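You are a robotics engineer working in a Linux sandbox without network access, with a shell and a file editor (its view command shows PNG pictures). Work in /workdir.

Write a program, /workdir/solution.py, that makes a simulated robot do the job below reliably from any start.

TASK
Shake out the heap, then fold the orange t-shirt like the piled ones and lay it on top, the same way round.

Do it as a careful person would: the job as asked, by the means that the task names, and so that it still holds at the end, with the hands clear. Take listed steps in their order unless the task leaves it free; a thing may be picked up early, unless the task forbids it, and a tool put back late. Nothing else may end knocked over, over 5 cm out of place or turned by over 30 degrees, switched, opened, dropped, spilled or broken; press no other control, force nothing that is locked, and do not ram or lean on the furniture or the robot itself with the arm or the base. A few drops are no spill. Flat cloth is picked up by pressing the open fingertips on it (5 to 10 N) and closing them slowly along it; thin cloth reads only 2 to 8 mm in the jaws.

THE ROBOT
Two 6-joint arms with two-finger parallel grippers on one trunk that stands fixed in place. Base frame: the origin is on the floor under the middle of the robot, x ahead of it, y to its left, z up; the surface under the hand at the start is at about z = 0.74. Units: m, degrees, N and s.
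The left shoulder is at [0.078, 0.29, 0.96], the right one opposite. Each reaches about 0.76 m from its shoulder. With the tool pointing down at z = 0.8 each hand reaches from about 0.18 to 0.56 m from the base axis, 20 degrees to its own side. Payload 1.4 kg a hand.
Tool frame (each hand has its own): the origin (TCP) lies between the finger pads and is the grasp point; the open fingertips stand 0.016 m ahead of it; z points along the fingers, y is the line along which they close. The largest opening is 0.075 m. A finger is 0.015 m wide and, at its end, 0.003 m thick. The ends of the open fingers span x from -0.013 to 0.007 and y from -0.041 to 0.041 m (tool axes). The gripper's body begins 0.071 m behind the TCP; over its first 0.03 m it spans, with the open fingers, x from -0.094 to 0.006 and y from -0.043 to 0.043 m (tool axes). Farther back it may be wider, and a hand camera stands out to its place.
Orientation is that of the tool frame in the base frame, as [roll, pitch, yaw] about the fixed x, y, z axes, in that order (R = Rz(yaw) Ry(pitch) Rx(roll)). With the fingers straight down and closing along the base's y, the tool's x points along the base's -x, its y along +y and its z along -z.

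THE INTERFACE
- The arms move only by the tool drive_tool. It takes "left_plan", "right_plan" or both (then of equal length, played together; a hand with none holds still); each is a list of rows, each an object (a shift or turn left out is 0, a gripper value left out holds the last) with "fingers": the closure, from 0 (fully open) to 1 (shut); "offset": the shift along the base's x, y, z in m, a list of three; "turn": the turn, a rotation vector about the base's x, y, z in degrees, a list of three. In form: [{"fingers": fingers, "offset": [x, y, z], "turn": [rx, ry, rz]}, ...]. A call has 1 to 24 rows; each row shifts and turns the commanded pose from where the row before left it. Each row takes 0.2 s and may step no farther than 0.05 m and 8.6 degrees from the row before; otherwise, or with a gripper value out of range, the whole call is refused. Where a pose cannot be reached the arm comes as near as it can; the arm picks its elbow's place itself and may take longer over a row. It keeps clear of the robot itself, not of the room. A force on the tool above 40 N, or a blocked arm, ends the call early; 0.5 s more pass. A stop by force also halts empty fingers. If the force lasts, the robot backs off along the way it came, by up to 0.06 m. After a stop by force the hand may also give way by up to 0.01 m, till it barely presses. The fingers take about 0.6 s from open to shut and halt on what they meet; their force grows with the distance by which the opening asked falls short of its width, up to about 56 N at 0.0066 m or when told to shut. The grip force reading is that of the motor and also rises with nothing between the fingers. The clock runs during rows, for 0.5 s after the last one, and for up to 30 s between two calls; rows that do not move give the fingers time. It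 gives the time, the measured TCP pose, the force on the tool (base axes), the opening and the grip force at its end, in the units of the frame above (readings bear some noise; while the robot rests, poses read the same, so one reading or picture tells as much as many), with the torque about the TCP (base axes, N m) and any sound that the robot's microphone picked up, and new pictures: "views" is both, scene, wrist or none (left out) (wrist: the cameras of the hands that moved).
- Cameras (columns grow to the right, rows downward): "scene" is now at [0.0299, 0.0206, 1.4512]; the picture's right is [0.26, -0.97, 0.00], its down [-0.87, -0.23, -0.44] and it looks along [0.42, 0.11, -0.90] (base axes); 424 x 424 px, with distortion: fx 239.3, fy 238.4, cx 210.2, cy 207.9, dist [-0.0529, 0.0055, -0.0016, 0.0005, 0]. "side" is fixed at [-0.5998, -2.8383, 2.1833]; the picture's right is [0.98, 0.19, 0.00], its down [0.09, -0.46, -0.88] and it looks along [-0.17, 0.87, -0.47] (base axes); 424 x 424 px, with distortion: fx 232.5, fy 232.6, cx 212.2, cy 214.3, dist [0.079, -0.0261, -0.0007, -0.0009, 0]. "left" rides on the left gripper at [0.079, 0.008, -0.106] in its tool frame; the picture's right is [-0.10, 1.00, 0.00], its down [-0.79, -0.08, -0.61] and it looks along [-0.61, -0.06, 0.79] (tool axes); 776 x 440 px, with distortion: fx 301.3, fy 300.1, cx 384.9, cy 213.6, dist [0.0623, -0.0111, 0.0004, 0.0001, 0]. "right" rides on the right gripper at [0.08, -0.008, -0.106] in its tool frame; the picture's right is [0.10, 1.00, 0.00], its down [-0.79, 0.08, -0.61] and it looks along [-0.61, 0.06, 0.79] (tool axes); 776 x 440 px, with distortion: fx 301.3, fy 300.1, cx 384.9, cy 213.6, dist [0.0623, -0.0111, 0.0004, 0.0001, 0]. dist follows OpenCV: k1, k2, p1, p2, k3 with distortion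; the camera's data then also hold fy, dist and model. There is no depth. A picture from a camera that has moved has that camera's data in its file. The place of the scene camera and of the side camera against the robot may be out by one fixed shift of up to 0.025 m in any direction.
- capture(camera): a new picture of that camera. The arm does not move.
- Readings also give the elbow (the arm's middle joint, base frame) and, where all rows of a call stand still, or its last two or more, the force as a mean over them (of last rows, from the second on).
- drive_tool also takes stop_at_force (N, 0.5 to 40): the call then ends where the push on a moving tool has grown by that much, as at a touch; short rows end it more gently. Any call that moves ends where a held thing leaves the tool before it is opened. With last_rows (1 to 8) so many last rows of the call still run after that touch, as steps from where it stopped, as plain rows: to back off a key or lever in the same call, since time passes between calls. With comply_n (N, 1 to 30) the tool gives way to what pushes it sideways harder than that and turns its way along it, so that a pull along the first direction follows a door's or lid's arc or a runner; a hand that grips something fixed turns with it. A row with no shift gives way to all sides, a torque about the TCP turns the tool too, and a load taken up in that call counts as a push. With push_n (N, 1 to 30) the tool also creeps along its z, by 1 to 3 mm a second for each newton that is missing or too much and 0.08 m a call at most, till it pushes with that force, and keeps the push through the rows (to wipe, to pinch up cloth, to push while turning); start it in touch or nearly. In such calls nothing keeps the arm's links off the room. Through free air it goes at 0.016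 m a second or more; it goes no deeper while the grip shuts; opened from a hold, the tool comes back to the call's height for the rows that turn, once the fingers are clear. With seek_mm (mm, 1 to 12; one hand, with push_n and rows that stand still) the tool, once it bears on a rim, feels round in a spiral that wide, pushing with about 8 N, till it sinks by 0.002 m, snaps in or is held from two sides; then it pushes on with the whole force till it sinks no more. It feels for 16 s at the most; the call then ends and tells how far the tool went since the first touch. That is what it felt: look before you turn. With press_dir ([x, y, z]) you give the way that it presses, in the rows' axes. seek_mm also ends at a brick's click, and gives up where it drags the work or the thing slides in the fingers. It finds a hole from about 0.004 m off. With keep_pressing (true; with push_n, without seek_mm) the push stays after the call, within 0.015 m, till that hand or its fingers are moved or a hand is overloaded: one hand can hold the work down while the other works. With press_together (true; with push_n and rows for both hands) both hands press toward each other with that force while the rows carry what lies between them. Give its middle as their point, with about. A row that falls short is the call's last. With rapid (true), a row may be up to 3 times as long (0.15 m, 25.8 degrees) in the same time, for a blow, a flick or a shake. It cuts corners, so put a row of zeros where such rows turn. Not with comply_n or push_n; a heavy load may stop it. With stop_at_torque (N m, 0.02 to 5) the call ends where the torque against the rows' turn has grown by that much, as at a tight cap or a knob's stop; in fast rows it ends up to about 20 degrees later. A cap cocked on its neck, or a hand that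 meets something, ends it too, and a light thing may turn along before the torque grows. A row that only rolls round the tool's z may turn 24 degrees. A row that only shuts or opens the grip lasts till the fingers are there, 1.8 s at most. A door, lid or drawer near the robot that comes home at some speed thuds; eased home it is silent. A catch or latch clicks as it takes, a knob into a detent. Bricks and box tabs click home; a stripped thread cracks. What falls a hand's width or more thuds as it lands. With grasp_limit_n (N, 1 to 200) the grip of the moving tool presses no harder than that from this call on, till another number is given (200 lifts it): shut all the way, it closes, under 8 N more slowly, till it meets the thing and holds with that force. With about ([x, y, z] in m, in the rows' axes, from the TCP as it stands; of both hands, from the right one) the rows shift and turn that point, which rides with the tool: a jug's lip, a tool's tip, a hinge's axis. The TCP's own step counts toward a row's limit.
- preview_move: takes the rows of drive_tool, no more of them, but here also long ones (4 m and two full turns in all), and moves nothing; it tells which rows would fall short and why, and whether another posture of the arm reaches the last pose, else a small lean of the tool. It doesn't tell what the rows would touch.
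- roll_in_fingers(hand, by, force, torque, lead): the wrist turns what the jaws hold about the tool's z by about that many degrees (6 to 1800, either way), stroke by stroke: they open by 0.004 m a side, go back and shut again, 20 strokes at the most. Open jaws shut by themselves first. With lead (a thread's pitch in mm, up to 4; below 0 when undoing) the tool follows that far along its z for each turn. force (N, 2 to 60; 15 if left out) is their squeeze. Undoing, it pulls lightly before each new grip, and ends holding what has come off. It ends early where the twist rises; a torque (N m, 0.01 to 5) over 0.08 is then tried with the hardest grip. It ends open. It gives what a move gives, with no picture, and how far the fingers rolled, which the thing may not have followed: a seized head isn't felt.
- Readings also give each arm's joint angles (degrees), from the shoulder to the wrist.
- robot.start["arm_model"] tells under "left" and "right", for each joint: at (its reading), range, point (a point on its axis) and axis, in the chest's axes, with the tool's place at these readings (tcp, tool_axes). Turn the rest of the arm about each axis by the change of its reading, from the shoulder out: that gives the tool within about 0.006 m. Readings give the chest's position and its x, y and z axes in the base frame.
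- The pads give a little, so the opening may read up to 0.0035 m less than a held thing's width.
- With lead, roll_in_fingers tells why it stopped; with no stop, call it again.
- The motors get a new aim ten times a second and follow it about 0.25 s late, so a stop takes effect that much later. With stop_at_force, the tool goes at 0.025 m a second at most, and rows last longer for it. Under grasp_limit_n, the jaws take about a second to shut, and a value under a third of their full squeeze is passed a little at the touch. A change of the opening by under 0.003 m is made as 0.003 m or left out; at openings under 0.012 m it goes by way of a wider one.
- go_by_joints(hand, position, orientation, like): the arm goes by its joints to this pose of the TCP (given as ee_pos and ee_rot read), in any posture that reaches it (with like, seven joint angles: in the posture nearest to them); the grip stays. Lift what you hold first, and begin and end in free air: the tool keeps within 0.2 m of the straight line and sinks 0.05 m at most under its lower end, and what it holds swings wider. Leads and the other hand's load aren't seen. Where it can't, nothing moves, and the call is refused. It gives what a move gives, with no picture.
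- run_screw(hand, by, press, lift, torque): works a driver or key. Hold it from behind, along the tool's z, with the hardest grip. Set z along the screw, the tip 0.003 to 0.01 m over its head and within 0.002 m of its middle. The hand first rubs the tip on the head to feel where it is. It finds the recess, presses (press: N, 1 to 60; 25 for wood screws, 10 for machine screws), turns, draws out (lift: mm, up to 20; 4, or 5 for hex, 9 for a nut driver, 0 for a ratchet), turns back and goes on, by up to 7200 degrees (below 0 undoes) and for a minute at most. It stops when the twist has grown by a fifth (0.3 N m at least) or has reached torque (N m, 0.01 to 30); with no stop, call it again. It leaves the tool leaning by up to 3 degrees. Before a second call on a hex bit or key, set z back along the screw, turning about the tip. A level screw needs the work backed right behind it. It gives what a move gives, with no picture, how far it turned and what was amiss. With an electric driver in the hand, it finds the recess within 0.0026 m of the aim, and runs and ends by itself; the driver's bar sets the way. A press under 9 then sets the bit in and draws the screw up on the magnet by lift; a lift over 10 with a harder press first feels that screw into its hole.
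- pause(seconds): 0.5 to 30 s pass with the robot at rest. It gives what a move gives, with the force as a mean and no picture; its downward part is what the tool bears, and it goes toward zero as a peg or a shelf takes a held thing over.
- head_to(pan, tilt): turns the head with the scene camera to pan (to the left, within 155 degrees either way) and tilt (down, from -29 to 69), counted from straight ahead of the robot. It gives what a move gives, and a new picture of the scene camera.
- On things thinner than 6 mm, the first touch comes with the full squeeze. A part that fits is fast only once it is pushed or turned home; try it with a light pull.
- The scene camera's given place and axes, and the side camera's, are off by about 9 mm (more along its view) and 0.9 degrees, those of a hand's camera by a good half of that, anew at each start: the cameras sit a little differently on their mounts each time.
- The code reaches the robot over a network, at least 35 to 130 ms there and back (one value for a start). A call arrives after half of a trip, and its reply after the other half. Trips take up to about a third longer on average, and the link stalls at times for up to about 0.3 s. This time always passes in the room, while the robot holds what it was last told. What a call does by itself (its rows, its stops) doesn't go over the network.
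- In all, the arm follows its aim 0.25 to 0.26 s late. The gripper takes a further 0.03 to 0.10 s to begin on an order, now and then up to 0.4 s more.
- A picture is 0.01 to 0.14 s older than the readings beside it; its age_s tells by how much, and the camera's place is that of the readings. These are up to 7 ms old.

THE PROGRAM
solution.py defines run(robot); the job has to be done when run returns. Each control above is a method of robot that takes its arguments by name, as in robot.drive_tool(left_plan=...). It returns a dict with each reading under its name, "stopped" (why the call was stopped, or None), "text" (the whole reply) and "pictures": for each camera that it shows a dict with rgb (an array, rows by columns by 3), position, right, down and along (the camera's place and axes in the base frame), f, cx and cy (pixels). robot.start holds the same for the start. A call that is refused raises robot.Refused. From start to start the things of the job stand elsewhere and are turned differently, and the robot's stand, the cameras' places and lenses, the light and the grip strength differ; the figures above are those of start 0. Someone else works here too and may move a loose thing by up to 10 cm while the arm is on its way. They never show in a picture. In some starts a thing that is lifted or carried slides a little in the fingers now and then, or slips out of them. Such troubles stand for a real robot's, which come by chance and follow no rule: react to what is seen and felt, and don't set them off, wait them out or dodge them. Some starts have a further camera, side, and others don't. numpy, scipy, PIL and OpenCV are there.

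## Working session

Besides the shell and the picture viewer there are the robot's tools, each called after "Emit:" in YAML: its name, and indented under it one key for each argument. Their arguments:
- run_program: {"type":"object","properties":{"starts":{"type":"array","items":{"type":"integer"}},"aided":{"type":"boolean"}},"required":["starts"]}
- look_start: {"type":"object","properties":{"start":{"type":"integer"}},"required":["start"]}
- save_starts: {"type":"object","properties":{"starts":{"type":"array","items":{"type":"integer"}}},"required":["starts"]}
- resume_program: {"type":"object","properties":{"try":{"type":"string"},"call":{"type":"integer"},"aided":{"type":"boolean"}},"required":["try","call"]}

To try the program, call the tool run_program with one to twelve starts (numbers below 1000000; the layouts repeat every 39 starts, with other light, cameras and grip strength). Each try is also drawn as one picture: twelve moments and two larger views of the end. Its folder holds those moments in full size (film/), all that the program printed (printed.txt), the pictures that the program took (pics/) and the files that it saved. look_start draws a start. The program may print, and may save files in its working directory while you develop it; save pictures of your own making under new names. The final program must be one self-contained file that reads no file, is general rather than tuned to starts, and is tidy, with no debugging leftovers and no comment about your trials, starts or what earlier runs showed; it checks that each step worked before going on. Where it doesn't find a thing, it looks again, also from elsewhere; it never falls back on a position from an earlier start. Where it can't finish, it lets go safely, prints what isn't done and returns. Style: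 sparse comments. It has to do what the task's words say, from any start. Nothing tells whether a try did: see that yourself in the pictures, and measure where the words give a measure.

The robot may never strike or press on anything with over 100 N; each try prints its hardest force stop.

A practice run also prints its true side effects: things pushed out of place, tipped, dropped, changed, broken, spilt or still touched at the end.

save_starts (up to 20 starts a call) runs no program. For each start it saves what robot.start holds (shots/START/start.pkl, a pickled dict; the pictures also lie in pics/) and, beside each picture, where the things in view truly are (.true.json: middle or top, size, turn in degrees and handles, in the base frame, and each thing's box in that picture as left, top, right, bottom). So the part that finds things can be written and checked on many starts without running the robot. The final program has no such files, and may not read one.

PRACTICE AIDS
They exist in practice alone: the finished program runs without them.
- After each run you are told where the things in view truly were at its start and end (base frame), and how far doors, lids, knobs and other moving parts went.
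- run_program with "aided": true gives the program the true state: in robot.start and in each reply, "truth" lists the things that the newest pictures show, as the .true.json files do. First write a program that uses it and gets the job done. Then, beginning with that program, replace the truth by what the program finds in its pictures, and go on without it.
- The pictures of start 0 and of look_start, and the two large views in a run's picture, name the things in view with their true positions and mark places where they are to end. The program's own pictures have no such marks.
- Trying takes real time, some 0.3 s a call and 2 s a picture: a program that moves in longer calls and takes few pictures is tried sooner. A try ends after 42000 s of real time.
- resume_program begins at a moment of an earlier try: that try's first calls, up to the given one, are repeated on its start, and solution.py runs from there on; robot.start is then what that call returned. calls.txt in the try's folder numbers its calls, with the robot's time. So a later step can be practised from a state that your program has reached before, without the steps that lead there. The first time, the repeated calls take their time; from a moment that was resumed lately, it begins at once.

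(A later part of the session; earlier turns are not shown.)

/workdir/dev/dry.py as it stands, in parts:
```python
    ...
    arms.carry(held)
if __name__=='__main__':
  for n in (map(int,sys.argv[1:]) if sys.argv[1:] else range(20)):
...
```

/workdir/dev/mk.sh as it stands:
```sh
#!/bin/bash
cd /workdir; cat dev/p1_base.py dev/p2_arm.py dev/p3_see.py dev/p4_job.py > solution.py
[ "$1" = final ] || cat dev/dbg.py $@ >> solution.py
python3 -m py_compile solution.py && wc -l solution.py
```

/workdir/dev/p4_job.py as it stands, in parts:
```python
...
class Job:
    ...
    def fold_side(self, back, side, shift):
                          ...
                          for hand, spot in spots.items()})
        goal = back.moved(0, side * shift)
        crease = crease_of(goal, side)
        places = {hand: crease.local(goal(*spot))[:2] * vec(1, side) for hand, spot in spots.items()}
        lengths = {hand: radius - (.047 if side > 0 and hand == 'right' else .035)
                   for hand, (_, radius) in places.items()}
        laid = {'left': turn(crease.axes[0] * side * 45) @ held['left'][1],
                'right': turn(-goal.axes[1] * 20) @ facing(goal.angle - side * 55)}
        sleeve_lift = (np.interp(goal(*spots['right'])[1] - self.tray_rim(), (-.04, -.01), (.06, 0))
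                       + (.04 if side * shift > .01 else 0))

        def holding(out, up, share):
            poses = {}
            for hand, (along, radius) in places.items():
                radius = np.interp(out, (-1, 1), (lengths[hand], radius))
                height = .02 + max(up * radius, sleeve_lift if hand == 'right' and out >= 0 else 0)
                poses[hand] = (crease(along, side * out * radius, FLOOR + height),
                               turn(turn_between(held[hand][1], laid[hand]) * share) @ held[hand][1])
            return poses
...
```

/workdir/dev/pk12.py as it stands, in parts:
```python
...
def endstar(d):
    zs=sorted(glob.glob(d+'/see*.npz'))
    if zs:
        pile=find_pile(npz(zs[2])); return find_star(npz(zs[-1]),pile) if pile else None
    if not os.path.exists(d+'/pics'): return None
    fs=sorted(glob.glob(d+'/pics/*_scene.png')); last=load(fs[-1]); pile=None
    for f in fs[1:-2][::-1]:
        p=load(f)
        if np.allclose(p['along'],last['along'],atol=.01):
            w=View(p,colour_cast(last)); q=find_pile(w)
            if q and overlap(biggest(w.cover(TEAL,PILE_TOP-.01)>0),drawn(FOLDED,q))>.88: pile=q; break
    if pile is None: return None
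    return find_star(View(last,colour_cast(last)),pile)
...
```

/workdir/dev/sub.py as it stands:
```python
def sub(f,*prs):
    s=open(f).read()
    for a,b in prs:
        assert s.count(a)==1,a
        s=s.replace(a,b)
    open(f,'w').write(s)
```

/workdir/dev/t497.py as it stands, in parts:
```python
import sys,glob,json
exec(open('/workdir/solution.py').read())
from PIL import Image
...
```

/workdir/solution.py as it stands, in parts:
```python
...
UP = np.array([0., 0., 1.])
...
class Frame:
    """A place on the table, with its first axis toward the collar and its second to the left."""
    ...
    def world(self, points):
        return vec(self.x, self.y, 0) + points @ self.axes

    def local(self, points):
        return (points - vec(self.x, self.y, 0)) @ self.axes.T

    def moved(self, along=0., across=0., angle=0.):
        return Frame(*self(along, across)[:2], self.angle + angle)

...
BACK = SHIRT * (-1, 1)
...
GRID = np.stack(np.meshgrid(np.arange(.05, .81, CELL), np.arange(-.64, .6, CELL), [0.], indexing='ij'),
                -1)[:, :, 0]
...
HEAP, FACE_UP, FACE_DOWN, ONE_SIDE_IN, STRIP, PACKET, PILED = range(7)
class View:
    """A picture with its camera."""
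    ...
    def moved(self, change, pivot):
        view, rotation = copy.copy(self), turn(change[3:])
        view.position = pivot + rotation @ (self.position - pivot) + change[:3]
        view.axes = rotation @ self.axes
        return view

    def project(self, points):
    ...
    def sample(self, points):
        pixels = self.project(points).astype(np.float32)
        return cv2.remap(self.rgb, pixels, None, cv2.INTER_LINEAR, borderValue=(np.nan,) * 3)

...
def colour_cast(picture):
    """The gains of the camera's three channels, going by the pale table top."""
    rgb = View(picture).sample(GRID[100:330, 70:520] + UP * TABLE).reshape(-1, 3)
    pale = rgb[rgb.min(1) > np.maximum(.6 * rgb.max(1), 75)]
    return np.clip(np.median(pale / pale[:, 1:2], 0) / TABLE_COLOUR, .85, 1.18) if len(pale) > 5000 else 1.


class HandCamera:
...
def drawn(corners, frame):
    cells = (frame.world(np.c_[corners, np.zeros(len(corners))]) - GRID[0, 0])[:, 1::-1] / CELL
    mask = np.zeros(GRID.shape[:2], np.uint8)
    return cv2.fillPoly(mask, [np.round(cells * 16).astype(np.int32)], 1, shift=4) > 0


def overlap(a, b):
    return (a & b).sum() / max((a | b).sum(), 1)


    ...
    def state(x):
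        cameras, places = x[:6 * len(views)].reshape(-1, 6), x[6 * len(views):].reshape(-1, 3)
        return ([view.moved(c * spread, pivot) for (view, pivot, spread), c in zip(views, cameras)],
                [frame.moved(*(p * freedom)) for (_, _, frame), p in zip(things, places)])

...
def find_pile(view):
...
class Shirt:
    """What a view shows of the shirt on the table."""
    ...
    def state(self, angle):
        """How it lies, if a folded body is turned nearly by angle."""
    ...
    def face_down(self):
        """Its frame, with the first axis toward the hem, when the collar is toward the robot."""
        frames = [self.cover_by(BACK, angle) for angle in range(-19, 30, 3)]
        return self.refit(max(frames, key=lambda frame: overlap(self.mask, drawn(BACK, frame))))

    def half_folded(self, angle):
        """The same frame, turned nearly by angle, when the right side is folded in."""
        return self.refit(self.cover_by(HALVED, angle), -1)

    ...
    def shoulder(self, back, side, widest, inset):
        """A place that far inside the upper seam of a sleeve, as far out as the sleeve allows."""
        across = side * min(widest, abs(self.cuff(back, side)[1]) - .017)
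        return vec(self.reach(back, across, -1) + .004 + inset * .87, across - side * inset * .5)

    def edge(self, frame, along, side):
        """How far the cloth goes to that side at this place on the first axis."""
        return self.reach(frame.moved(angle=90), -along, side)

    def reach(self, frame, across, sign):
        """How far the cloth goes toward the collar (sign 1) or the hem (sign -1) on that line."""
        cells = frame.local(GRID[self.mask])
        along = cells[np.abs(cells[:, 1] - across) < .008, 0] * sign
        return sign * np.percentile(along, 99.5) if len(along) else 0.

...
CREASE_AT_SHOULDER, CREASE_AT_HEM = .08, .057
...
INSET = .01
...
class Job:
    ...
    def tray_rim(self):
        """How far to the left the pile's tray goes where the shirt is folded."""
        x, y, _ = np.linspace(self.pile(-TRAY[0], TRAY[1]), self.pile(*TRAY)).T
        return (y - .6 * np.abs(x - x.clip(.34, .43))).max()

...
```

View /workdir/m.png

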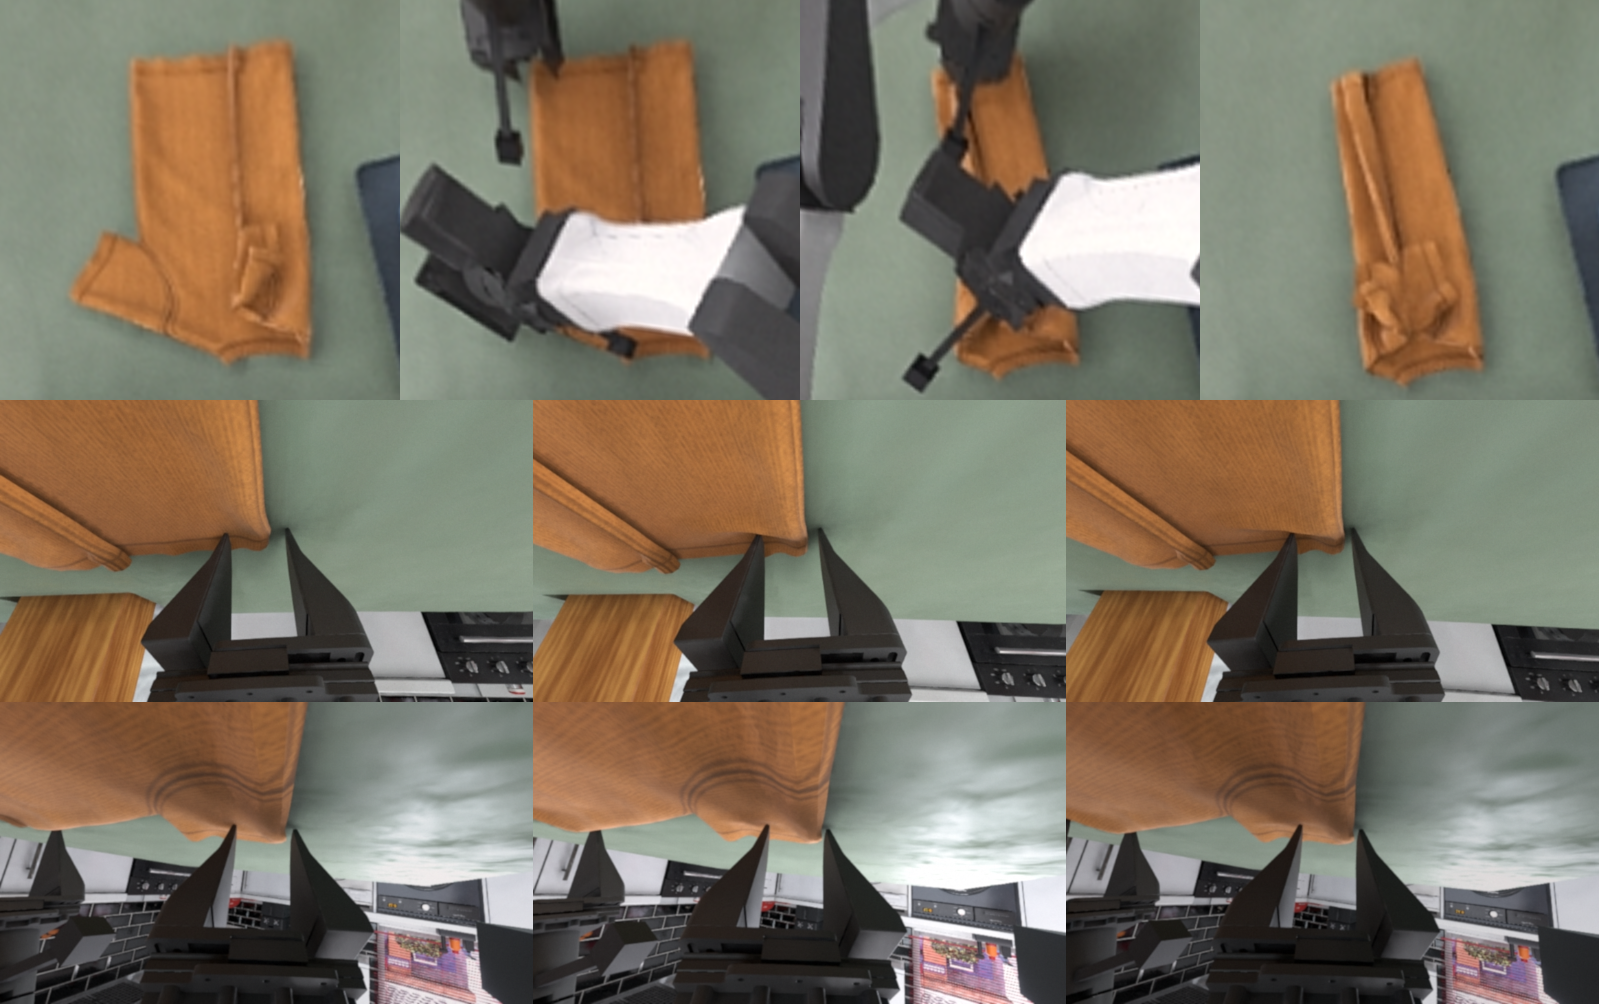

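```bash
cd /workdir; cat > dev/fs1.py <<'E'
import sys,glob,json,pickle
exec(open('/workdir/solution.py').read())
from PIL import Image
from multiprocessing import Pool
def load(f):
    p=json.load(open(f[:-4]+'.json')); p['rgb']=np.array(Image.open(f).convert('RGB')); return p
def one(d):
  try:
    fs=[f for f in sorted(glob.glob(d+'/pics/*_scene.png'))[2:] if not glob.glob(f.replace('scene','left'))]
    S={}; ang=5; j=Job.__new__(Job); j.pile=None; held={}
    for f in fs:
        p=load(f); v=View(p,colour_cast(p)); sh=Shirt(v)
        if j.pile is None: j.pile=find_pile(v)
        dark=(v.sample(GRID[120:280,300:420]+UP*.75).max(-1)<60).mean()+(v.sample(GRID[120:280,300:420]+UP*.75).min(-1)>235).mean()
        if sh.area<.01: continue
        try: st=sh.state(ang)
        except Exception: continue
        if st==FACE_DOWN and ONE_SIDE_IN not in S and overlap(sh.mask,drawn(BACK,sh.face_down()))>.85: S[st]=sh; ang=sh.face_down().angle
        elif st==ONE_SIDE_IN and FACE_DOWN in S and STRIP not in S: S[st]=sh
        elif st==STRIP and ONE_SIDE_IN in S and STRIP not in S: S[st]=sh
    A,B,C=S[FACE_DOWN],S[ONE_SIDE_IN],S[STRIP]; b0=A.face_down(); rim=j.tray_rim()
    sh1=max(b0.y-max(rim+.15,np.clip(rim+.19,.055,.07)),0); goal=b0.moved(0,-sh1); spot=A.shoulder(b0,-1,.2,INSET)
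    lift=np.interp(goal(*spot)[1]-rim,(-.04,-.01),(.06,0)); b1=B.half_folded(b0.angle)
    r=dict(name=d.split('/')[-1].replace('_start','/'),sh1=sh1,lift=lift,os=-goal.local(b1(-.08,0))[1],oh=-goal.local(b1(.2,0))[1],cs=-B.edge(b1,-.08,-1),cm=-B.edge(b1,.05,-1),ch=-B.edge(b1,.18,-1),x=b0.x,spot=-spot[1])
    lack=np.clip(B.edge(b1,.18,-1)+CREASE_AT_HEM-.003,0,.01); b2=b1.moved(-.08,0,np.degrees(lack/.26)).moved(.08); sh2=max(rim+.165-b2(-.08,0)[1],0)
    r.update(sh2=sh2,os2=C.edge(b2,-.07,-1)-B.edge(b2,-.07,-1)-sh2,oh2=C.edge(b2,.16,-1)-B.edge(b2,.16,-1)-sh2,ws=C.edge(b2,-.07,1)-C.edge(b2,-.07,-1),wm=C.edge(b2,.05,1)-C.edge(b2,.05,-1),wh=C.edge(b2,.16,1)-C.edge(b2,.16,-1),y=b1.y,da=C.reach(b2,sh2,-1)-B.reach(b2,0,-1))
    return r
  except Exception as e: print(d,repr(e))
if __name__=='__main__':
  with Pool(4) as p: R=[r for r in p.map(one,sys.argv[1:]) if r]
  pickle.dump(R,open('/tmp/fs1.pkl','wb'))
  ks=[k for k in R[0] if k!='name']; print(' '*8,*('%4s'%k for k in ks))
  for r in sorted(R,key=lambda r:-r['sh2']-r['lift']-.1*r['sh1'])[:44]: print('%8s'%r['name'],*('%4.0f'%(r[k]*1e3) for k in ks))
  Q=[r for r in R if r['lift']==0 and r['sh2']==0]; print('rest',len(Q),*('%4.0f'%(np.mean([r[k] for r in Q])*1e3) for k in ks)); print('sd     ',*('%4.0f'%(np.std([r[k] for r in Q])*1e3) for k in ks))
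E
ls -d runs/06[3-9]_start*/pics runs/070*/pics | wc -l; python dev/fs1.py $(ls -d runs/06[4-9]_start*/pics runs/070*/pics | sed 's/\/pics//')
```

```text
85
          sh1 lift   os   oh   cs   cm   ch    x spot  sh2  os2  oh2   ws   wm   wh    y   da
 066/441   68   60   36   31   73   61   51  415  186   57   -8   11  149  125  108   56  -11
 069/465   92   60   17    2   76   66   63  426  191   50   25   19  146  126  120   84  -19
 070/497   72   58   32   31   51   52   47  420  186   52  -15   22  134  117  102   75  -22
 069/496   77   60   24   19   67   61   51  448  186   47   -3   21  146  126  108   63  -14
  064/35   89   60   26   11   63   57   45  431  190   45    2   21  147  125  103   79    4
 068/458  103   60   21   15   75   60   56  431  187   42   15   23  145  125  110   82  -25
 070/503   80   59   18   23   67   56   49  454  184   45    7   29  141  122  110   95  -15
 065/437   95   60   16   32   76   61   53  457  191   40    2   18  152  124  102   61   -9
 069/480   73   60   15   16   71   58   48  411  189   40    1   29  152  129  112   87   -9
 070/499   82   60   16   18   66   59   47  433  186   38   10   18  148  128  108   73   -2
 070/504   68   51   31   39   73   60   54  418  189   45  -15   19  154  125  108   37   -5
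  064/36   46   55   12   25   89   73   55  439  182   41  -10    4  160  128  100   58  -12
 068/457   46   49   25   18   75   66   55  396  181   47  -48  -15  150  127  106   63  -21
 065/421   98   60    3    9   70   61   50  443  190   27   14   34  144  123  104   71   -2
 064/406   94   60    1   20   73   50   35  409  186   23  -17   11  150  114   84   67   -9
 069/484   71   20   36   30   66   61   56  430  187   39   -2   20  149  131  112   35   -8
 069/464   74    0   26   25   59   54   51  467  147   50    9   24  143  121  105   41   -7
 068/460   53   12   30   32   78   70   60  418  189   23   21   20  152  136  122   39   -7
 066/452   66   19   -8    8   89   72   57  428  194    0   12   16  168  144  126   73   -4
 066/451   57    0   18   30   84   68   58  424  187    9   10   28  156  130  112   47   -9
 064/416   78    0  -18   -2   87   63   50  396  187    0    6   14  166  132  114   68   -4
 066/439   69    1   -9   16   82   54   39  414  189    0    4   11  157  125  106   72   -5
 069/463   74    0  -15  -15   83   75   63  441  186    0    4   19  153  137  122   69   -7
 066/477   73    0    2    6   84   69   53  419  176    0    8   22  152  124  100   52   -4
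 064/410   66    0   -6   -0   87   68   56  421  190    0    8   18  162  131  112   59   -4
 066/475   63    0    8   19   92   69   62  430  190    0    4   10  174  140  121   44   -5
  064/33   63    0  -13   13   77   63   58  416  187    0    2   28  150  126  110   60  -12
 069/466   61    0    5   22   82   62   53  405  187    0    4   26  160  134  118   55   -8
 068/487   60    0  -21  -17   95   76   68  425  193    0    2   24  168  139  121   74   -9
  064/34   60    0    2    2   76   62   56  441  186    0    6   20  150  125  110   52   -6
 064/408   59    0  -23   -9   88   68   56  430  191    0    4   21  158  129  108   74   -9
 065/430   58    0  -16    3   88   63   53  414  190    0    8   18  166  130  112   65   -6
  064/38   53    0    1    7   84   70   54  411  188    0   -4   42  158  122   85   50  -24
 068/455   52    0  -13   14   83   62   48  429  188    0   19   28  156  126  110   60   -4
 069/491   50    0   -3   18   77   67   56  443  195    0   -2   24  164  138  118   57   -2
 064/405   51    0   10   12   79   60   51  432  186    0    6   14  155  128  116   44   -2
 069/483   51    0    3   22   77   57   44  434  181    0   12   21  153  130  111   61   -4
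 070/502   51    0    3   19   72   62   49  417  181    0    6   18  150  132  114   47   -3
 066/450   50    0   -0   14   88   68   52  402  187    0    8   21  163  140  116   51   -2
  064/37   49    0   -3   -4   85   71   52  414  193    0    6   26  165  134  109   58   -3
 066/440   49    0  -19   -7   83   67   57  423  185    0    5   20  156  129  106   69   -4
 069/467   47    0   -3   -5   86   74   57  415  185    0  100   86   65  134   53   58  -14
 070/500   44    0   -0    9   90   74   60  438  186    0   10   18  155  129  110   51   -8
 066/442   44    0    2    2   65   57   43  434  181    0   -3   28  141  121  101   66   -4
rest 43   45    0    2   12   83   67   54  419  186    0    8   23  155  130  109   51   -7
sd        15    0   12   13    6    5    6   12    4    0   15   11   15    5   12   13    4
```

```bash
cd /workdir; cat > dev/two.py <<'E'
import sys,glob,json
exec(open('/workdir/solution.py').read())
from PIL import Image
def load(f):
    p=json.load(open(f[:-4]+'.json')); p['rgb']=np.array(Image.open(f).convert('RGB')); return p
rows=[]
for d in sys.argv[1:]:
    fs=sorted(glob.glob(f'/workdir/runs/{d}/pics/*_scene.png')); k0=int(fs[-3][-13:-10]); pk=[f for f in sorted(glob.glob(f'/workdir/runs/{d}/pics/*_right.png')) if int(f[-13:-10])>k0]
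    ims=[]; p=load(fs[-5]); v=View(p,colour_cast(p)); pile=find_pile(v); c=GRID[Shirt(v).mask].mean(0)
    for f,fr,z in((fs[-5],Frame(*c[:2],0),.757),(fs[-2],pile,.815),(fs[-1],pile,.815)):
        p=load(f); v=View(p); a,b=np.meshgrid(np.linspace(.13,-.13,260),np.linspace(.13,-.13,260),indexing='ij')
        ims.append(cv2.remap(p['rgb'],v.project(fr.world(np.dstack([a,b,0*a+z]))).astype(np.float32),None,cv2.INTER_CUBIC))
    P=[cv2.resize(load(f)['rgb'][:,60:716],(388,260)) for f in pk[-2:]]; P=[P[0]*0]*(2-len(P))+P
    rows.append(np.hstack(ims[:1]+P+ims[1:]))
Image.fromarray(np.vstack(rows)).save('/workdir/m.png')
E
python dev/two.py 070_start497 070_start503 070_start501 070_start500
```

```text
(no output)
```

View /workdir/m.png

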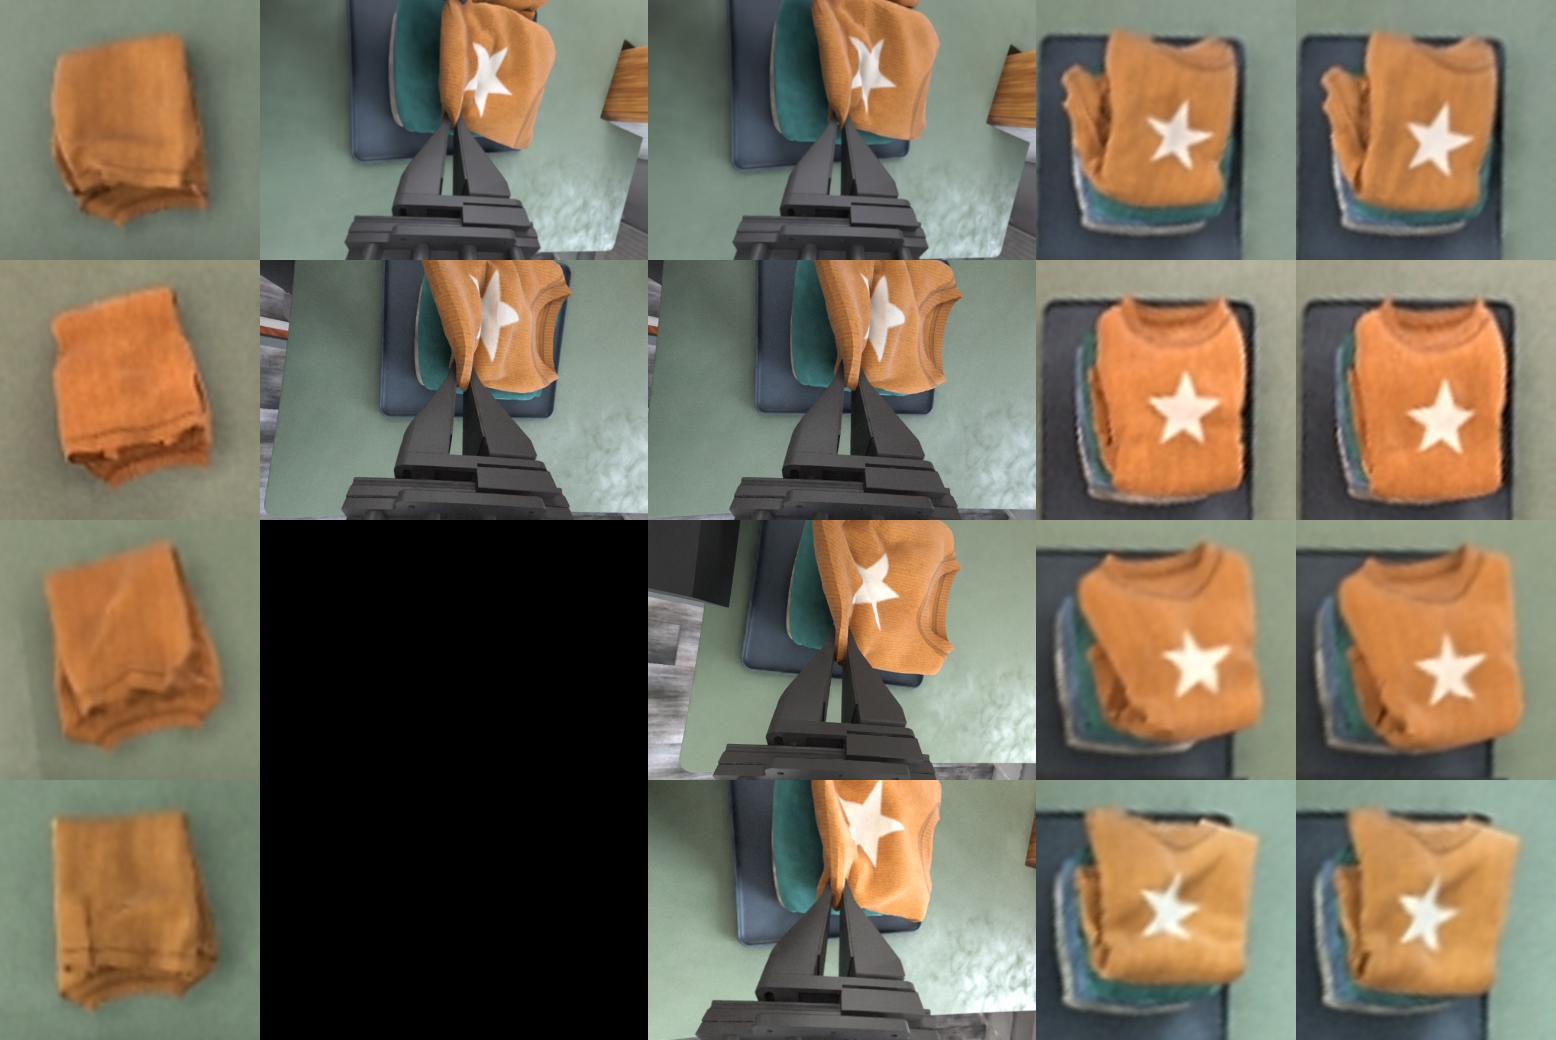

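```bash
cd /workdir; cat dev/pk11.py | head -40; cat dev/pk13.py | head -8; history | tail -3; python - <<'E'
import pickle
R=pickle.load(open('/tmp/peeks.pkl','rb')); print([r['name'] for r in R][-30:])
E
```

```text
import sys, pickle, glob, json
exec(''.join(open('/workdir/dev/'+f).read() for f in ('p1_base.py','p2_arm.py','p3_see.py','p4_job.py')))
from PIL import Image
from multiprocessing import Pool
def tr(T):
    o=[t for t in T if 'orange' in t['name']][0]; p=[t for t in T if 'teal' in t['name']]
    return o,(Frame(*p[0]['centre'][:2],p[0]['yaw']+90) if p else None)
def load(f):
    p=json.load(open(f[:-4]+'.json')); p['rgb']=np.array(Image.open(f).convert('RGB')); return p
TRAY4=np.array([(-.129,.116),(.131,.116),(.131,-.114),(-.129,-.114)])
def draw(v,pile,name):
    im=np.nan_to_num(v.rgb).clip(0,255).astype(np.uint8)
    for pts,c in((outline(TRAY4,.752)[0],(255,0,255)),(outline(TRAY4,.74)[0],(255,255,0)),(PILE_EDGES[0],(0,255,255))):
        for p in v.project(pile.world(pts)): cv2.circle(im,p.round().astype(int).tolist(),1,c,-1)
    cv2.putText(im,name,(104,16),0,.5,(255,255,0),1); return im[:340,100:650]
if __name__=='__main__':
  tiles=[]
  for f in sys.argv[1:]:
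    v0=View(load(f)); M=np.array([[.1,1,0],[-.79,.08,-.61],[-.61,.06,.79]]).T; att=v0.axes@np.linalg.inv(M)
    tip=v0.position-att@vec(.08,-.008,-.106-TIP)
    pile=find_pile(View(load(f.split('pics/')[0]+'pics/002_scene.png')))
    v=adjust([(v0,tip,vec(.006,.006,.003,3,3,3))],[(TEAL,NEAR_EDGES,pile)],freedom=0)[0][0]
    name=f.split('runs/')[-1][:-4]
    print(name,(pile.local(v.position)*1e3).round(),(pile.axes@turn_between(v0.axes,v.axes)).round(1))
    tiles.append(draw(v,pile,name))
  while len(tiles)%3: tiles.append(tiles[0]*0)
  Image.fromarray(np.vstack([np.hstack(tiles[i:i+3]) for i in range(0,len(tiles),3)])).save('/workdir/m.png')
src=open('/workdir/dev/pk11.py').read().split("if __name__")[0]; exec(src)
R=pickle.load(open('/tmp/peeks.pkl','rb'))
TE=outline(np.array([(-.129,.116),(.131,.116),(.131,-.114),(-.129,-.114)]),.749,.008)
k=(np.abs(TE[0][:,0]-.001)<.118)|(np.abs(TE[0][:,1]-.001)<.103); k&=(TE[0][:,0]<-.12)|(TE[0][:,1]<-.11)
TE=tuple(p[k] for p in TE); SLATE=(2,1,.03)
def one(r):
    v0=View.__new__(View); v0.__dict__.update(r['view']); v0.rgb=v0.rgb.astype(np.float32); pile=Frame(*r['pile']); out=[]
    for things,reaches in (([(TEAL,NEAR_EDGES,pile)],(.02,.012,.008,.006)),([(TEAL,NEAR_EDGES,pile),(SLATE,TE,pile)],(.03,.02,.012,.008,.006))):
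['068/458:150', '068/459:106', '068/460:106', '068/460:111', '068/461:103', '068/485:108', '068/487:113', '068/487:118', '068/514:121', '068/514:126', '069/462:099', '069/463:104', '069/463:109', '069/463:114', '069/464:110', '069/464:115', '069/465:106', '069/465:111', '069/466:101', '069/467:101', '069/467:106', '069/468:101', '069/480:110', '069/483:107', '069/483:112', '069/484:111', '069/484:116', '069/491:112', '069/496:099', '069/496:104']
```

```bash
cd /workdir; cp /tmp/peeks.pkl /tmp/peeks_old.pkl; cp /tmp/pk15.pkl /tmp/pk15_old.pkl; cp /tmp/pk14.pkl /tmp/pk14_old.pkl; cat > dev/pkl.py <<'E'
import sys,glob
for d in sys.argv[1:]:
    fs=sorted(glob.glob(f'{d}/pics/*_scene.png')); k0=int(fs[-3][-13:-10]); print(*[f for f in sorted(glob.glob(f'{d}/pics/*_right.png')) if int(f[-13:-10])>k0])
E
python dev/pk12.py $(python dev/pkl.py /workdir/runs/070_start*); python dev/pk14.py; python dev/pk15.py; python - <<'E'
import pickle,numpy as np
E={o['name']:o for o in pickle.load(open('/tmp/pk15.pkl','rb'))}
for o in pickle.load(open('/tmp/pk14.pkl','rb')):
    o=E.get(o['name'],o); med=np.nanmedian(o['prof'][:11]); mv=np.clip(.63*(-.054-med)-.5*(o['star']+.017),-.025,.01)
    print(o['name'],'med %.0f move %.0f'%(med*1e3,mv*1e3),*('%s %.0f'%(k,o[k]*1e3) for k in('star','aside','sl','hand','hz','hy','edge','end','near','far','nl','nr') if k in o and np.isfinite(o[k])))
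E
```

```text
21
070/497:132 med -54 move 2 star -21 aside -11 sl -19 hand -44 hz 841 hy -47 edge -3
070/497:137 med -54 move -3 star -12 aside -5 sl -3 hand -37 hz 840 hy -37 edge -0 end -19 near -10 far 1 nl -8 nr -8
070/498:107 med -55 move -6 star -4 aside 6 sl -15 hand -43 hz 839 hy -50 edge 25 end -26 near 2 far 2 nl 5 nr 2
070/499:110 med -68 move 6 star -12 aside 12 sl 23 hand -43 hz 845 hy -28 edge 4
070/499:115 med -66 move 6 star -14 aside 11 sl 11 hand -54 hz 843 hy -33 edge 2
070/499:120 med -65 move 6 star -15 aside 9 sl 10 hand -56 hz 845 hy -37 edge 2 end -24 near 8 far -1 nl 7 nr 8
070/500:107 med -54 move -5 star -8 aside 11 sl -8 hand -37 hz 847 hy -50 edge 9 end -11 near -5 far 3 nl -6 nr -1
070/501:103 med -66 move 10 star -22 aside -6 sl 16 hand -43 hz 845 hy -50 edge 9 end -26 near 10 far 6 nl 9 nr 10
070/502:102 med -58 move 10 star -31 aside -5 sl -0 hand -46 hz 847 hy -48 edge -10
070/502:107 med -43 move -6 star -18 aside -1 sl 2 hand -32 hz 847 hy -47 edge -2 end -28 near -6 far -7 nl -6 nr -3
070/503:123 med -70 move 10 star -31 aside 9 sl 9 hand -58 hz 850 hy -43 edge -17
070/503:128 med -55 move 0 star -16 aside -0 sl 0 hand -44 hz 849 hy -51 edge 1 end -42 near 21 far -8 nl 23 nr 23
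070/504:112 med -61 move 5 star -18 aside -17 sl -32 hand -46 hz 840 hy -55 edge 3
070/504:117 med -63 move 5 star -16 aside -4 sl -8 hand -39 hz 841 hy -47 edge 9 end -24 near 2 far 4 nl 1 nr 6
070/505:107 med -62 move 4 star -15 aside 19 sl 16 hand -46 hz 840 hy -43 edge -6
070/505:112 med -67 move 9 star -18 aside -3 sl 1 hand -50 hz 841 hy -55 edge -9 end -22 near -2 far -8 nl -2 nr 2
070/506:109 med -63 move 10 star -26 aside 18 sl 15 hand -48 hz 851 hy -49 edge -2
070/506:114 med -51 move -7 star -6 aside 10 sl 3 hand -40 hz 852 hy -57 edge 7 end -20 near 2 far -5 nl 5 nr 2
070/507:094 med -56 move 2 star -17 aside -6 sl -11 hand -47 hz 848 hy -59 edge -3 end -34 near 1 far -8 nl 1 nr 5
070/508:097 med -61 move 0 star -9 aside -9 sl -11 hand -46 hz 841 hy -49 edge -3
070/508:102 med -56 move -3 star -8 aside -7 sl 2 hand -40 hz 841 hy -48 edge 2 end -21 near -4 far 2 nl -4 nr -1
```

```bash
cd /workdir; python - <<'E'
exec(open('dev/sub.py').read())
sub('dev/p4_job.py',('''        sleeve_lift = (np.interp(goal(*spots['right'])[1] - self.tray_rim(), (-.04, -.01), (.06, 0))
                       + (.04 if side * shift > .01 else 0))
''','''        over_tray = np.interp(goal(*spots['right'])[1] - self.tray_rim(), (-.04, -.01), (.06, 0))
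        sleeve_lift = over_tray + (.04 if side * shift > .01 else 0)
        places['right'][1] -= over_tray / 3  # lifting the sleeve draws the shirt too
'''))
E
python dev/dry.py 8 12 16; dev/mk.sh final; awk 'length>120' solution.py; python -c "
for l in(29,35,31,36,28,12,8,16,23): print(l,[l+39*k for k in(13,14,15,16)])"
```

```text
8 t 187 {}
12 t 204 {}
16 t 202 {}
1338 solution.py
29 [536, 575, 614, 653]
35 [542, 581, 620, 659]
31 [538, 577, 616, 655]
36 [543, 582, 621, 660]
28 [535, 574, 613, 652]
12 [519, 558, 597, 636]
8 [515, 554, 593, 632]
16 [523, 562, 601, 640]
23 [530, 569, 608, 647]
```

Emit:
run_program:
  starts: [536,542,538,543,535,519,515,523,575,581,530,558]

```text
start 536: the program ran to its end; ended at 306 s after 124 calls; force stops 0; side effects: none; picture: runs/071_start536/film.png
truly, at the start (base frame, m): orange baby t-shirt middle [0.403, 0.232, 0.742], its own corners (two of the hem, then the upper outer ends) [[0.278, 0.42, 0.742], [0.187, 0.167, 0.744], [0.415, 0.005, 0.743], [0.557, 0.399, 0.743]], the middle of its top edge [0.555, 0.177, 0.742], 100% lying open; folded teal t-shirt middle [0.385, -0.164, 0.794], turned -76.0 degrees; folded blue t-shirt middle [0.389, -0.157, 0.774], turned -75.0 degrees; folded cream t-shirt middle [0.387, -0.16, 0.754], turned -76.0 degrees; clothes tray middle [0.386, -0.163, 0.746], turned -76.0 degrees
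truly, at the end (base frame, m): orange baby t-shirt middle [0.383, -0.167, 0.818], its own corners (two of the hem, then the upper outer ends) [[0.434, -0.125, 0.813], [0.444, -0.202, 0.811], [0.374, -0.172, 0.82], [0.366, -0.145, 0.814]], the middle of its top edge [0.482, -0.153, 0.796], 31% lying open

start 542: the program ran to its end; ended at 280 s after 111 calls; force stops 0; side effects: none; picture: runs/071_start542/film.png
truly, at the start (base frame, m): orange baby t-shirt middle [0.382, 0.26, 0.742], its own corners (two of the hem, then the upper outer ends) [[0.196, 0.389, 0.742], [0.205, 0.12, 0.744], [0.477, 0.054, 0.743], [0.463, 0.472, 0.743]], the middle of its top edge [0.543, 0.266, 0.742], 100% lying open; folded teal t-shirt middle [0.398, -0.169, 0.794], turned -84.0 degrees; folded blue t-shirt middle [0.403, -0.163, 0.774], turned -83.0 degrees; folded cream t-shirt middle [0.401, -0.168, 0.754], turned -85.0 degrees; clothes tray middle [0.399, -0.168, 0.746], turned -84.0 degrees
truly, at the end (base frame, m): orange baby t-shirt middle [0.392, -0.16, 0.818], its own corners (two of the hem, then the upper outer ends) [[0.458, -0.126, 0.818], [0.462, -0.168, 0.815], [0.371, -0.16, 0.81], [0.38, -0.135, 0.817]], the middle of its top edge [0.478, -0.149, 0.806], 27% lying open

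start 538: the program ran to its end; ended at 292 s after 115 calls; force stops 0; side effects: none; picture: runs/071_start538/film.png
truly, at the start (base frame, m): orange baby t-shirt middle [0.448, 0.187, 0.742], its own corners (two of the hem, then the upper outer ends) [[0.231, 0.25, 0.742], [0.325, -0.002, 0.744], [0.603, 0.022, 0.743], [0.457, 0.414, 0.743]], the middle of its top edge [0.599, 0.244, 0.742], 100% lying open; folded teal t-shirt middle [0.344, -0.212, 0.794], turned -79.0 degrees; folded blue t-shirt middle [0.348, -0.205, 0.774], turned -78.0 degrees; folded cream t-shirt middle [0.346, -0.209, 0.754], turned -79.0 degrees; clothes tray middle [0.345, -0.211, 0.746], turned -79.0 degrees
truly, at the end (base frame, m): orange baby t-shirt middle [0.345, -0.212, 0.818], its own corners (two of the hem, then the upper outer ends) [[0.406, -0.181, 0.809], [0.406, -0.225, 0.815], [0.363, -0.209, 0.819], [0.368, -0.142, 0.818]], the middle of its top edge [0.433, -0.182, 0.801], 29% lying open; folded teal t-shirt middle [0.344, -0.212, 0.794], turned -79.0 degrees; folded blue t-shirt middle [0.348, -0.205, 0.774], turned -78.0 degrees

start 543: the program ran to its end; ended at 287 s after 112 calls; force stops 0; side effects: none; picture: runs/071_start543/film.png
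truly, at the start (base frame, m): orange baby t-shirt middle [0.429, 0.245, 0.742], its own corners (two of the hem, then the upper outer ends) [[0.262, 0.398, 0.742], [0.234, 0.13, 0.744], [0.494, 0.028, 0.743], [0.538, 0.443, 0.743]], the middle of its top edge [0.589, 0.228, 0.742], 100% lying open; folded teal t-shirt middle [0.412, -0.208, 0.794], turned -59.0 degrees; folded blue t-shirt middle [0.413, -0.207, 0.774], turned -59.0 degrees; folded cream t-shirt middle [0.412, -0.21, 0.754], turned -60.0 degrees; clothes tray middle [0.412, -0.207, 0.746], turned -59.0 degrees
truly, at the end (base frame, m): orange baby t-shirt middle [0.412, -0.203, 0.818], its own corners (two of the hem, then the upper outer ends) [[0.432, -0.116, 0.811], [0.48, -0.196, 0.816], [0.422, -0.2, 0.822], [0.428, -0.195, 0.809]], the middle of its top edge [0.496, -0.174, 0.803], 30% lying open

start 535: the program ran to its end; ended at 264 s after 109 calls; force stops 0; side effects: none; picture: runs/071_start535/film.png
truly, at the start (base frame, m): orange baby t-shirt middle [0.502, 0.213, 0.742], its own corners (two of the hem, then the upper outer ends) [[0.347, 0.377, 0.742], [0.3, 0.112, 0.744], [0.552, -0.009, 0.743], [0.626, 0.403, 0.743]], the middle of its top edge [0.661, 0.184, 0.742], 100% lying open; folded teal t-shirt middle [0.42, -0.228, 0.794], turned -117.0 degrees; folded blue t-shirt middle [0.422, -0.233, 0.774], turned -117.0 degrees; folded cream t-shirt middle [0.418, -0.233, 0.754], turned -118.0 degrees; clothes tray middle [0.421, -0.228, 0.746], turned -117.0 degrees
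truly, at the end (base frame, m): orange baby t-shirt middle [0.418, -0.226, 0.817], its own corners (two of the hem, then the upper outer ends) [[0.5, -0.213, 0.808], [0.431, -0.307, 0.807], [0.466, -0.244, 0.811], [0.436, -0.231, 0.809]], the middle of its top edge [0.502, -0.267, 0.801], 30% lying open; folded teal t-shirt middle [0.42, -0.228, 0.794], turned -117.0 degrees

start 519: the program ran to its end; ended at 287 s after 117 calls; force stops 0; side effects: none; picture: runs/071_start519/film.png
truly, at the start (base frame, m): orange baby t-shirt middle [0.427, 0.252, 0.742], its own corners (two of the hem, then the upper outer ends) [[0.304, 0.442, 0.742], [0.21, 0.19, 0.744], [0.436, 0.025, 0.743], [0.583, 0.417, 0.743]], the middle of its top edge [0.578, 0.195, 0.742], 100% lying open; folded teal t-shirt middle [0.368, -0.177, 0.794], turned -100.0 degrees; folded blue t-shirt middle [0.371, -0.183, 0.774], turned -99.0 degrees; folded cream t-shirt middle [0.368, -0.186, 0.754], turned -101.0 degrees; clothes tray middle [0.369, -0.176, 0.746], turned -100.0 degrees
truly, at the end (base frame, m): orange baby t-shirt middle [0.362, -0.175, 0.817], its own corners (two of the hem, then the upper outer ends) [[0.423, -0.14, 0.813], [0.408, -0.276, 0.809], [0.388, -0.162, 0.811], [0.351, -0.154, 0.809]], the middle of its top edge [0.459, -0.199, 0.799], 33% lying open

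start 515: the program ran to its end; ended at 244 s after 97 calls; force stops 0; side effects: none; picture: runs/071_start515/film.png
truly, at the start (base frame, m): orange baby t-shirt middle [0.48, 0.203, 0.742], its own corners (two of the hem, then the upper outer ends) [[0.283, 0.315, 0.742], [0.315, 0.048, 0.744], [0.592, 0.006, 0.743], [0.541, 0.421, 0.743]], the middle of its top edge [0.639, 0.223, 0.742], 100% lying open; folded teal t-shirt middle [0.404, -0.201, 0.794], turned -96.0 degrees; folded blue t-shirt middle [0.407, -0.205, 0.774], turned -96.0 degrees; folded cream t-shirt middle [0.404, -0.209, 0.754], turned -97.0 degrees; clothes tray middle [0.405, -0.201, 0.746], turned -96.0 degrees
truly, at the end (base frame, m): orange baby t-shirt middle [0.398, -0.2, 0.819], its own corners (two of the hem, then the upper outer ends) [[0.448, -0.185, 0.808], [0.411, -0.275, 0.811], [0.4, -0.186, 0.828], [0.422, -0.195, 0.819]], the middle of its top edge [0.494, -0.22, 0.801], 30% lying open

start 523: the program ran to its end; ended at 270 s after 109 calls; force stops 0; side effects: none; picture: runs/071_start523/film.png
truly, at the start (base frame, m): orange baby t-shirt middle [0.418, 0.196, 0.742], its own corners (two of the hem, then the upper outer ends) [[0.246, 0.343, 0.742], [0.228, 0.074, 0.744], [0.492, -0.019, 0.743], [0.52, 0.399, 0.743]], the middle of its top edge [0.579, 0.185, 0.742], 100% lying open; folded teal t-shirt middle [0.361, -0.213, 0.794], turned -105.0 degrees; folded blue t-shirt middle [0.363, -0.221, 0.774], turned -104.0 degrees; folded cream t-shirt middle [0.36, -0.223, 0.754], turned -106.0 degrees; clothes tray middle [0.362, -0.212, 0.746], turned -105.0 degrees
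truly, at the end (base frame, m): orange baby t-shirt middle [0.352, -0.209, 0.819], its own corners (two of the hem, then the upper outer ends) [[0.407, -0.174, 0.809], [0.405, -0.26, 0.814], [0.384, -0.204, 0.825], [0.374, -0.198, 0.813]], the middle of its top edge [0.443, -0.24, 0.806], 30% lying open

start 575: the program ran to its end; ended at 278 s after 111 calls; force stops 0; side effects: none; picture: runs/071_start575/film.png
truly, at the start (base frame, m): orange baby t-shirt middle [0.403, 0.232, 0.742], its own corners (two of the hem, then the upper outer ends) [[0.278, 0.42, 0.742], [0.187, 0.167, 0.744], [0.415, 0.005, 0.743], [0.557, 0.399, 0.743]], the middle of its top edge [0.555, 0.177, 0.742], 100% lying open; folded teal t-shirt middle [0.385, -0.164, 0.794], turned -76.0 degrees; folded blue t-shirt middle [0.389, -0.157, 0.774], turned -75.0 degrees; folded cream t-shirt middle [0.387, -0.16, 0.754], turned -76.0 degrees; clothes tray middle [0.386, -0.163, 0.746], turned -76.0 degrees
truly, at the end (base frame, m): orange baby t-shirt middle [0.378, -0.163, 0.82], its own corners (two of the hem, then the upper outer ends) [[0.428, -0.087, 0.818], [0.447, -0.188, 0.81], [0.387, -0.151, 0.819], [0.365, -0.067, 0.797]], the middle of its top edge [0.466, -0.149, 0.808], 28% lying open
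Not done: the shirt sticks out beyond the pile

start 581: the program ran to its end; ended at 305 s after 122 calls; force stops 0; side effects: none; picture: runs/071_start581/film.png
truly, at the start (base frame, m): orange baby t-shirt middle [0.383, 0.26, 0.742], its own corners (two of the hem, then the upper outer ends) [[0.196, 0.389, 0.742], [0.205, 0.12, 0.744], [0.477, 0.054, 0.743], [0.463, 0.472, 0.743]], the middle of its top edge [0.543, 0.265, 0.742], 100% lying open; folded teal t-shirt middle [0.398, -0.169, 0.794], turned -84.0 degrees; folded blue t-shirt middle [0.403, -0.163, 0.774], turned -83.0 degrees; folded cream t-shirt middle [0.401, -0.168, 0.754], turned -85.0 degrees; clothes tray middle [0.399, -0.168, 0.746], turned -84.0 degrees
truly, at the end (base frame, m): orange baby t-shirt middle [0.394, -0.176, 0.814], its own corners (two of the hem, then the upper outer ends) [[0.417, -0.132, 0.806], [0.463, -0.208, 0.815], [0.432, -0.183, 0.809], [0.344, -0.102, 0.752]], the middle of its top edge [0.495, -0.168, 0.801], 31% lying open
Not done: the shirt sticks out beyond the pile

start 530: the program ran to its end; ended at 262 s after 105 calls; force stops 0; side effects: none; picture: runs/071_start530/film.png
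truly, at the start (base frame, m): orange baby t-shirt middle [0.384, 0.219, 0.742], its own corners (two of the hem, then the upper outer ends) [[0.174, 0.303, 0.742], [0.243, 0.043, 0.744], [0.522, 0.039, 0.743], [0.416, 0.443, 0.743]], the middle of its top edge [0.54, 0.26, 0.742], 100% lying open; folded teal t-shirt middle [0.296, -0.242, 0.794], turned -81.0 degrees; folded blue t-shirt middle [0.3, -0.235, 0.774], turned -80.0 degrees; folded cream t-shirt middle [0.298, -0.239, 0.754], turned -81.0 degrees; clothes tray middle [0.296, -0.241, 0.746], turned -81.0 degrees
truly, at the end (base frame, m): orange baby t-shirt middle [0.299, -0.246, 0.817], its own corners (two of the hem, then the upper outer ends) [[0.355, -0.21, 0.81], [0.363, -0.273, 0.813], [0.317, -0.233, 0.817], [0.312, -0.23, 0.815]], the middle of its top edge [0.389, -0.232, 0.794], 30% lying open; folded teal t-shirt middle [0.295, -0.242, 0.794], turned -81.0 degrees; folded blue t-shirt middle [0.3, -0.235, 0.774], turned -80.0 degrees; folded cream t-shirt middle [0.298, -0.239, 0.754], turned -81.0 degrees; clothes tray middle [0.296, -0.241, 0.746], turned -81.0 degrees

start 558: the program ran to its end; ended at 270 s after 107 calls; force stops 0; side effects: none; picture: runs/071_start558/film.png
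truly, at the start (base frame, m): orange baby t-shirt middle [0.427, 0.252, 0.742], its own corners (two of the hem, then the upper outer ends) [[0.304, 0.442, 0.742], [0.21, 0.19, 0.744], [0.436, 0.025, 0.743], [0.583, 0.417, 0.743]], the middle of its top edge [0.578, 0.195, 0.742], 100% lying open; folded teal t-shirt middle [0.368, -0.177, 0.794], turned -100.0 degrees; folded blue t-shirt middle [0.371, -0.183, 0.774], turned -99.0 degrees; folded cream t-shirt middle [0.368, -0.186, 0.754], turned -101.0 degrees; clothes tray middle [0.369, -0.176, 0.746], turned -100.0 degrees
truly, at the end (base frame, m): orange baby t-shirt middle [0.353, -0.181, 0.817], its own corners (two of the hem, then the upper outer ends) [[0.413, -0.16, 0.811], [0.4, -0.239, 0.812], [0.38, -0.177, 0.813], [0.364, -0.172, 0.809]], the middle of its top edge [0.452, -0.196, 0.806], 32% lying open
```

```bash
cd /workdir; cp dev/p4_job.py dev/p4_071.py; python dev/fs1.py runs/071_start*; python dev/fin.py 071 536 542 538 543 535 519 515 523 575 581 530 558
```

```text
runs/071_start523 KeyError(2)
          sh1 lift   os   oh   cs   cm   ch    x spot  sh2  os2  oh2   ws   wm   wh    y   da
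 071/535   92   60   12   27   83   64   55  440  189   29    9   13  158  138  128   57  -17
 071/575   79   60    1   20   72   62   46  435  190   26    8   23  173  135  118  107  -14
 071/515   89   60   -2   -7   89   81   63  430  190   23    2   30  160  138  115   76  -10
 071/519   79   60   -7   -0   86   79   63  433  191   19   -2   19  172  149  125   80  -15
 071/558   59   50    3   29   82   60   45  415  179   28    4   16  166  135  112   79   -3
 071/543   73   50    0   13   71   62   52  421  182   19   12   29  154  132  119   93  -10
 071/536   66   48   -5   -4   81   76   66  417  180   20    4   29  159  146  128  115  -18
 071/538   92   43   -8   13   99   80   60  454  193    0   20   36  169  140  114   72   -8
 071/542   63    0    4   36   74   42   38  456  142   33    1   12  152  114  104   66   -5
 071/581   36   23   -8    7   94   73   57  435  171    8    2   22  172  142  118   80  -13
 071/530   64    5    2   16   91   73   55  450  187    0    6   11  166  140  117   63   -4
rest 0  nan  nan  nan  nan  nan  nan  nan  nan  nan  nan  nan  nan  nan  nan  nan  nan  nan
sd       nan  nan  nan  nan  nan  nan  nan  nan  nan  nan  nan  nan  nan  nan  nan  nan  nan
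 536 beyond near  -2 far   0 right   9 left  -6 | size 174 x 162 (176 x 158) fill 0.92 turn  -5 star [-16.  -5.] 
 542 beyond near  -4 far  -5 right -21 left  11 | size 166 x 148 (176 x 158) fill 0.88 turn   3 star [-28.   5.] 
 538 beyond near  -8 far   4 right   4 left  -2 | size 172 x 159 (176 x 158) fill 0.92 turn   1 star [-20.   4.] 
 543 beyond near  -8 far   1 right  -3 left  12 | size 169 x 168 (176 x 158) fill 0.89 turn  -5 star [-18.  -6.] 
 535 beyond near  -3 far -10 right   5 left   4 | size 163 x 167 (176 x 158) fill 0.90 turn   2 star [-25.   1.] 
 519 beyond near  -3 far  -1 right  14 left  10 | size 173 x 182 (176 x 158) fill 0.92 turn  -2 star [-21.  -6.] 
 515 beyond near  -1 far   3 right  10 left  -5 | size 178 x 163 (176 x 158) fill 0.89 turn  -5 star [-15.   6.] 
 523 beyond near   3 far -12 right   1 left   2 | size 167 x 162 (176 x 158) fill 0.91 turn  -5 star [-27.  -7.] 
 575 beyond near  -4 far  -0 right  -5 left  26 | size 171 x 179 (176 x 158) fill 0.84 turn  -2 star [-28. -13.] Not done: the shirt sticks out beyond the pile; 
 581 beyond near  -9 far   1 right   8 left  43 | size 168 x 210 (176 x 158) fill 0.82 turn  -4 star [-13.  -8.] Not done: the shirt sticks out beyond the pile; 
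 530 beyond near  -7 far  -2 right   4 left  -5 | size 167 x 157 (176 x 158) fill 0.91 turn  -1 star [-18.  -1.] 
 558 beyond near   9 far  -6 right   8 left   2 | size 178 x 168 (176 x 158) fill 0.90 turn  -0 star [-32.  -3.] 
numpy/_core/fromnumeric.py:3860: RuntimeWarning: Mean of empty slice.
  return _methods._mean(a, axis=axis, dtype=dtype,
numpy/_core/_methods.py:144: RuntimeWarning: invalid value encountered in scalar divide
  ret = ret.dtype.type(ret / rcount)
numpy/_core/_methods.py:222: RuntimeWarning: Degrees of freedom <= 0 for slice
  ret = _var(a, axis=axis, dtype=dtype, out=out, ddof=ddof,
numpy/_core/_methods.py:180: RuntimeWarning: invalid value encountered in divide
  arrmean = um.true_divide(arrmean, div, out=arrmean,
numpy/_core/_methods.py:214: RuntimeWarning: invalid value encountered in scalar divide
  ret = ret.dtype.type(ret / rcount)
```

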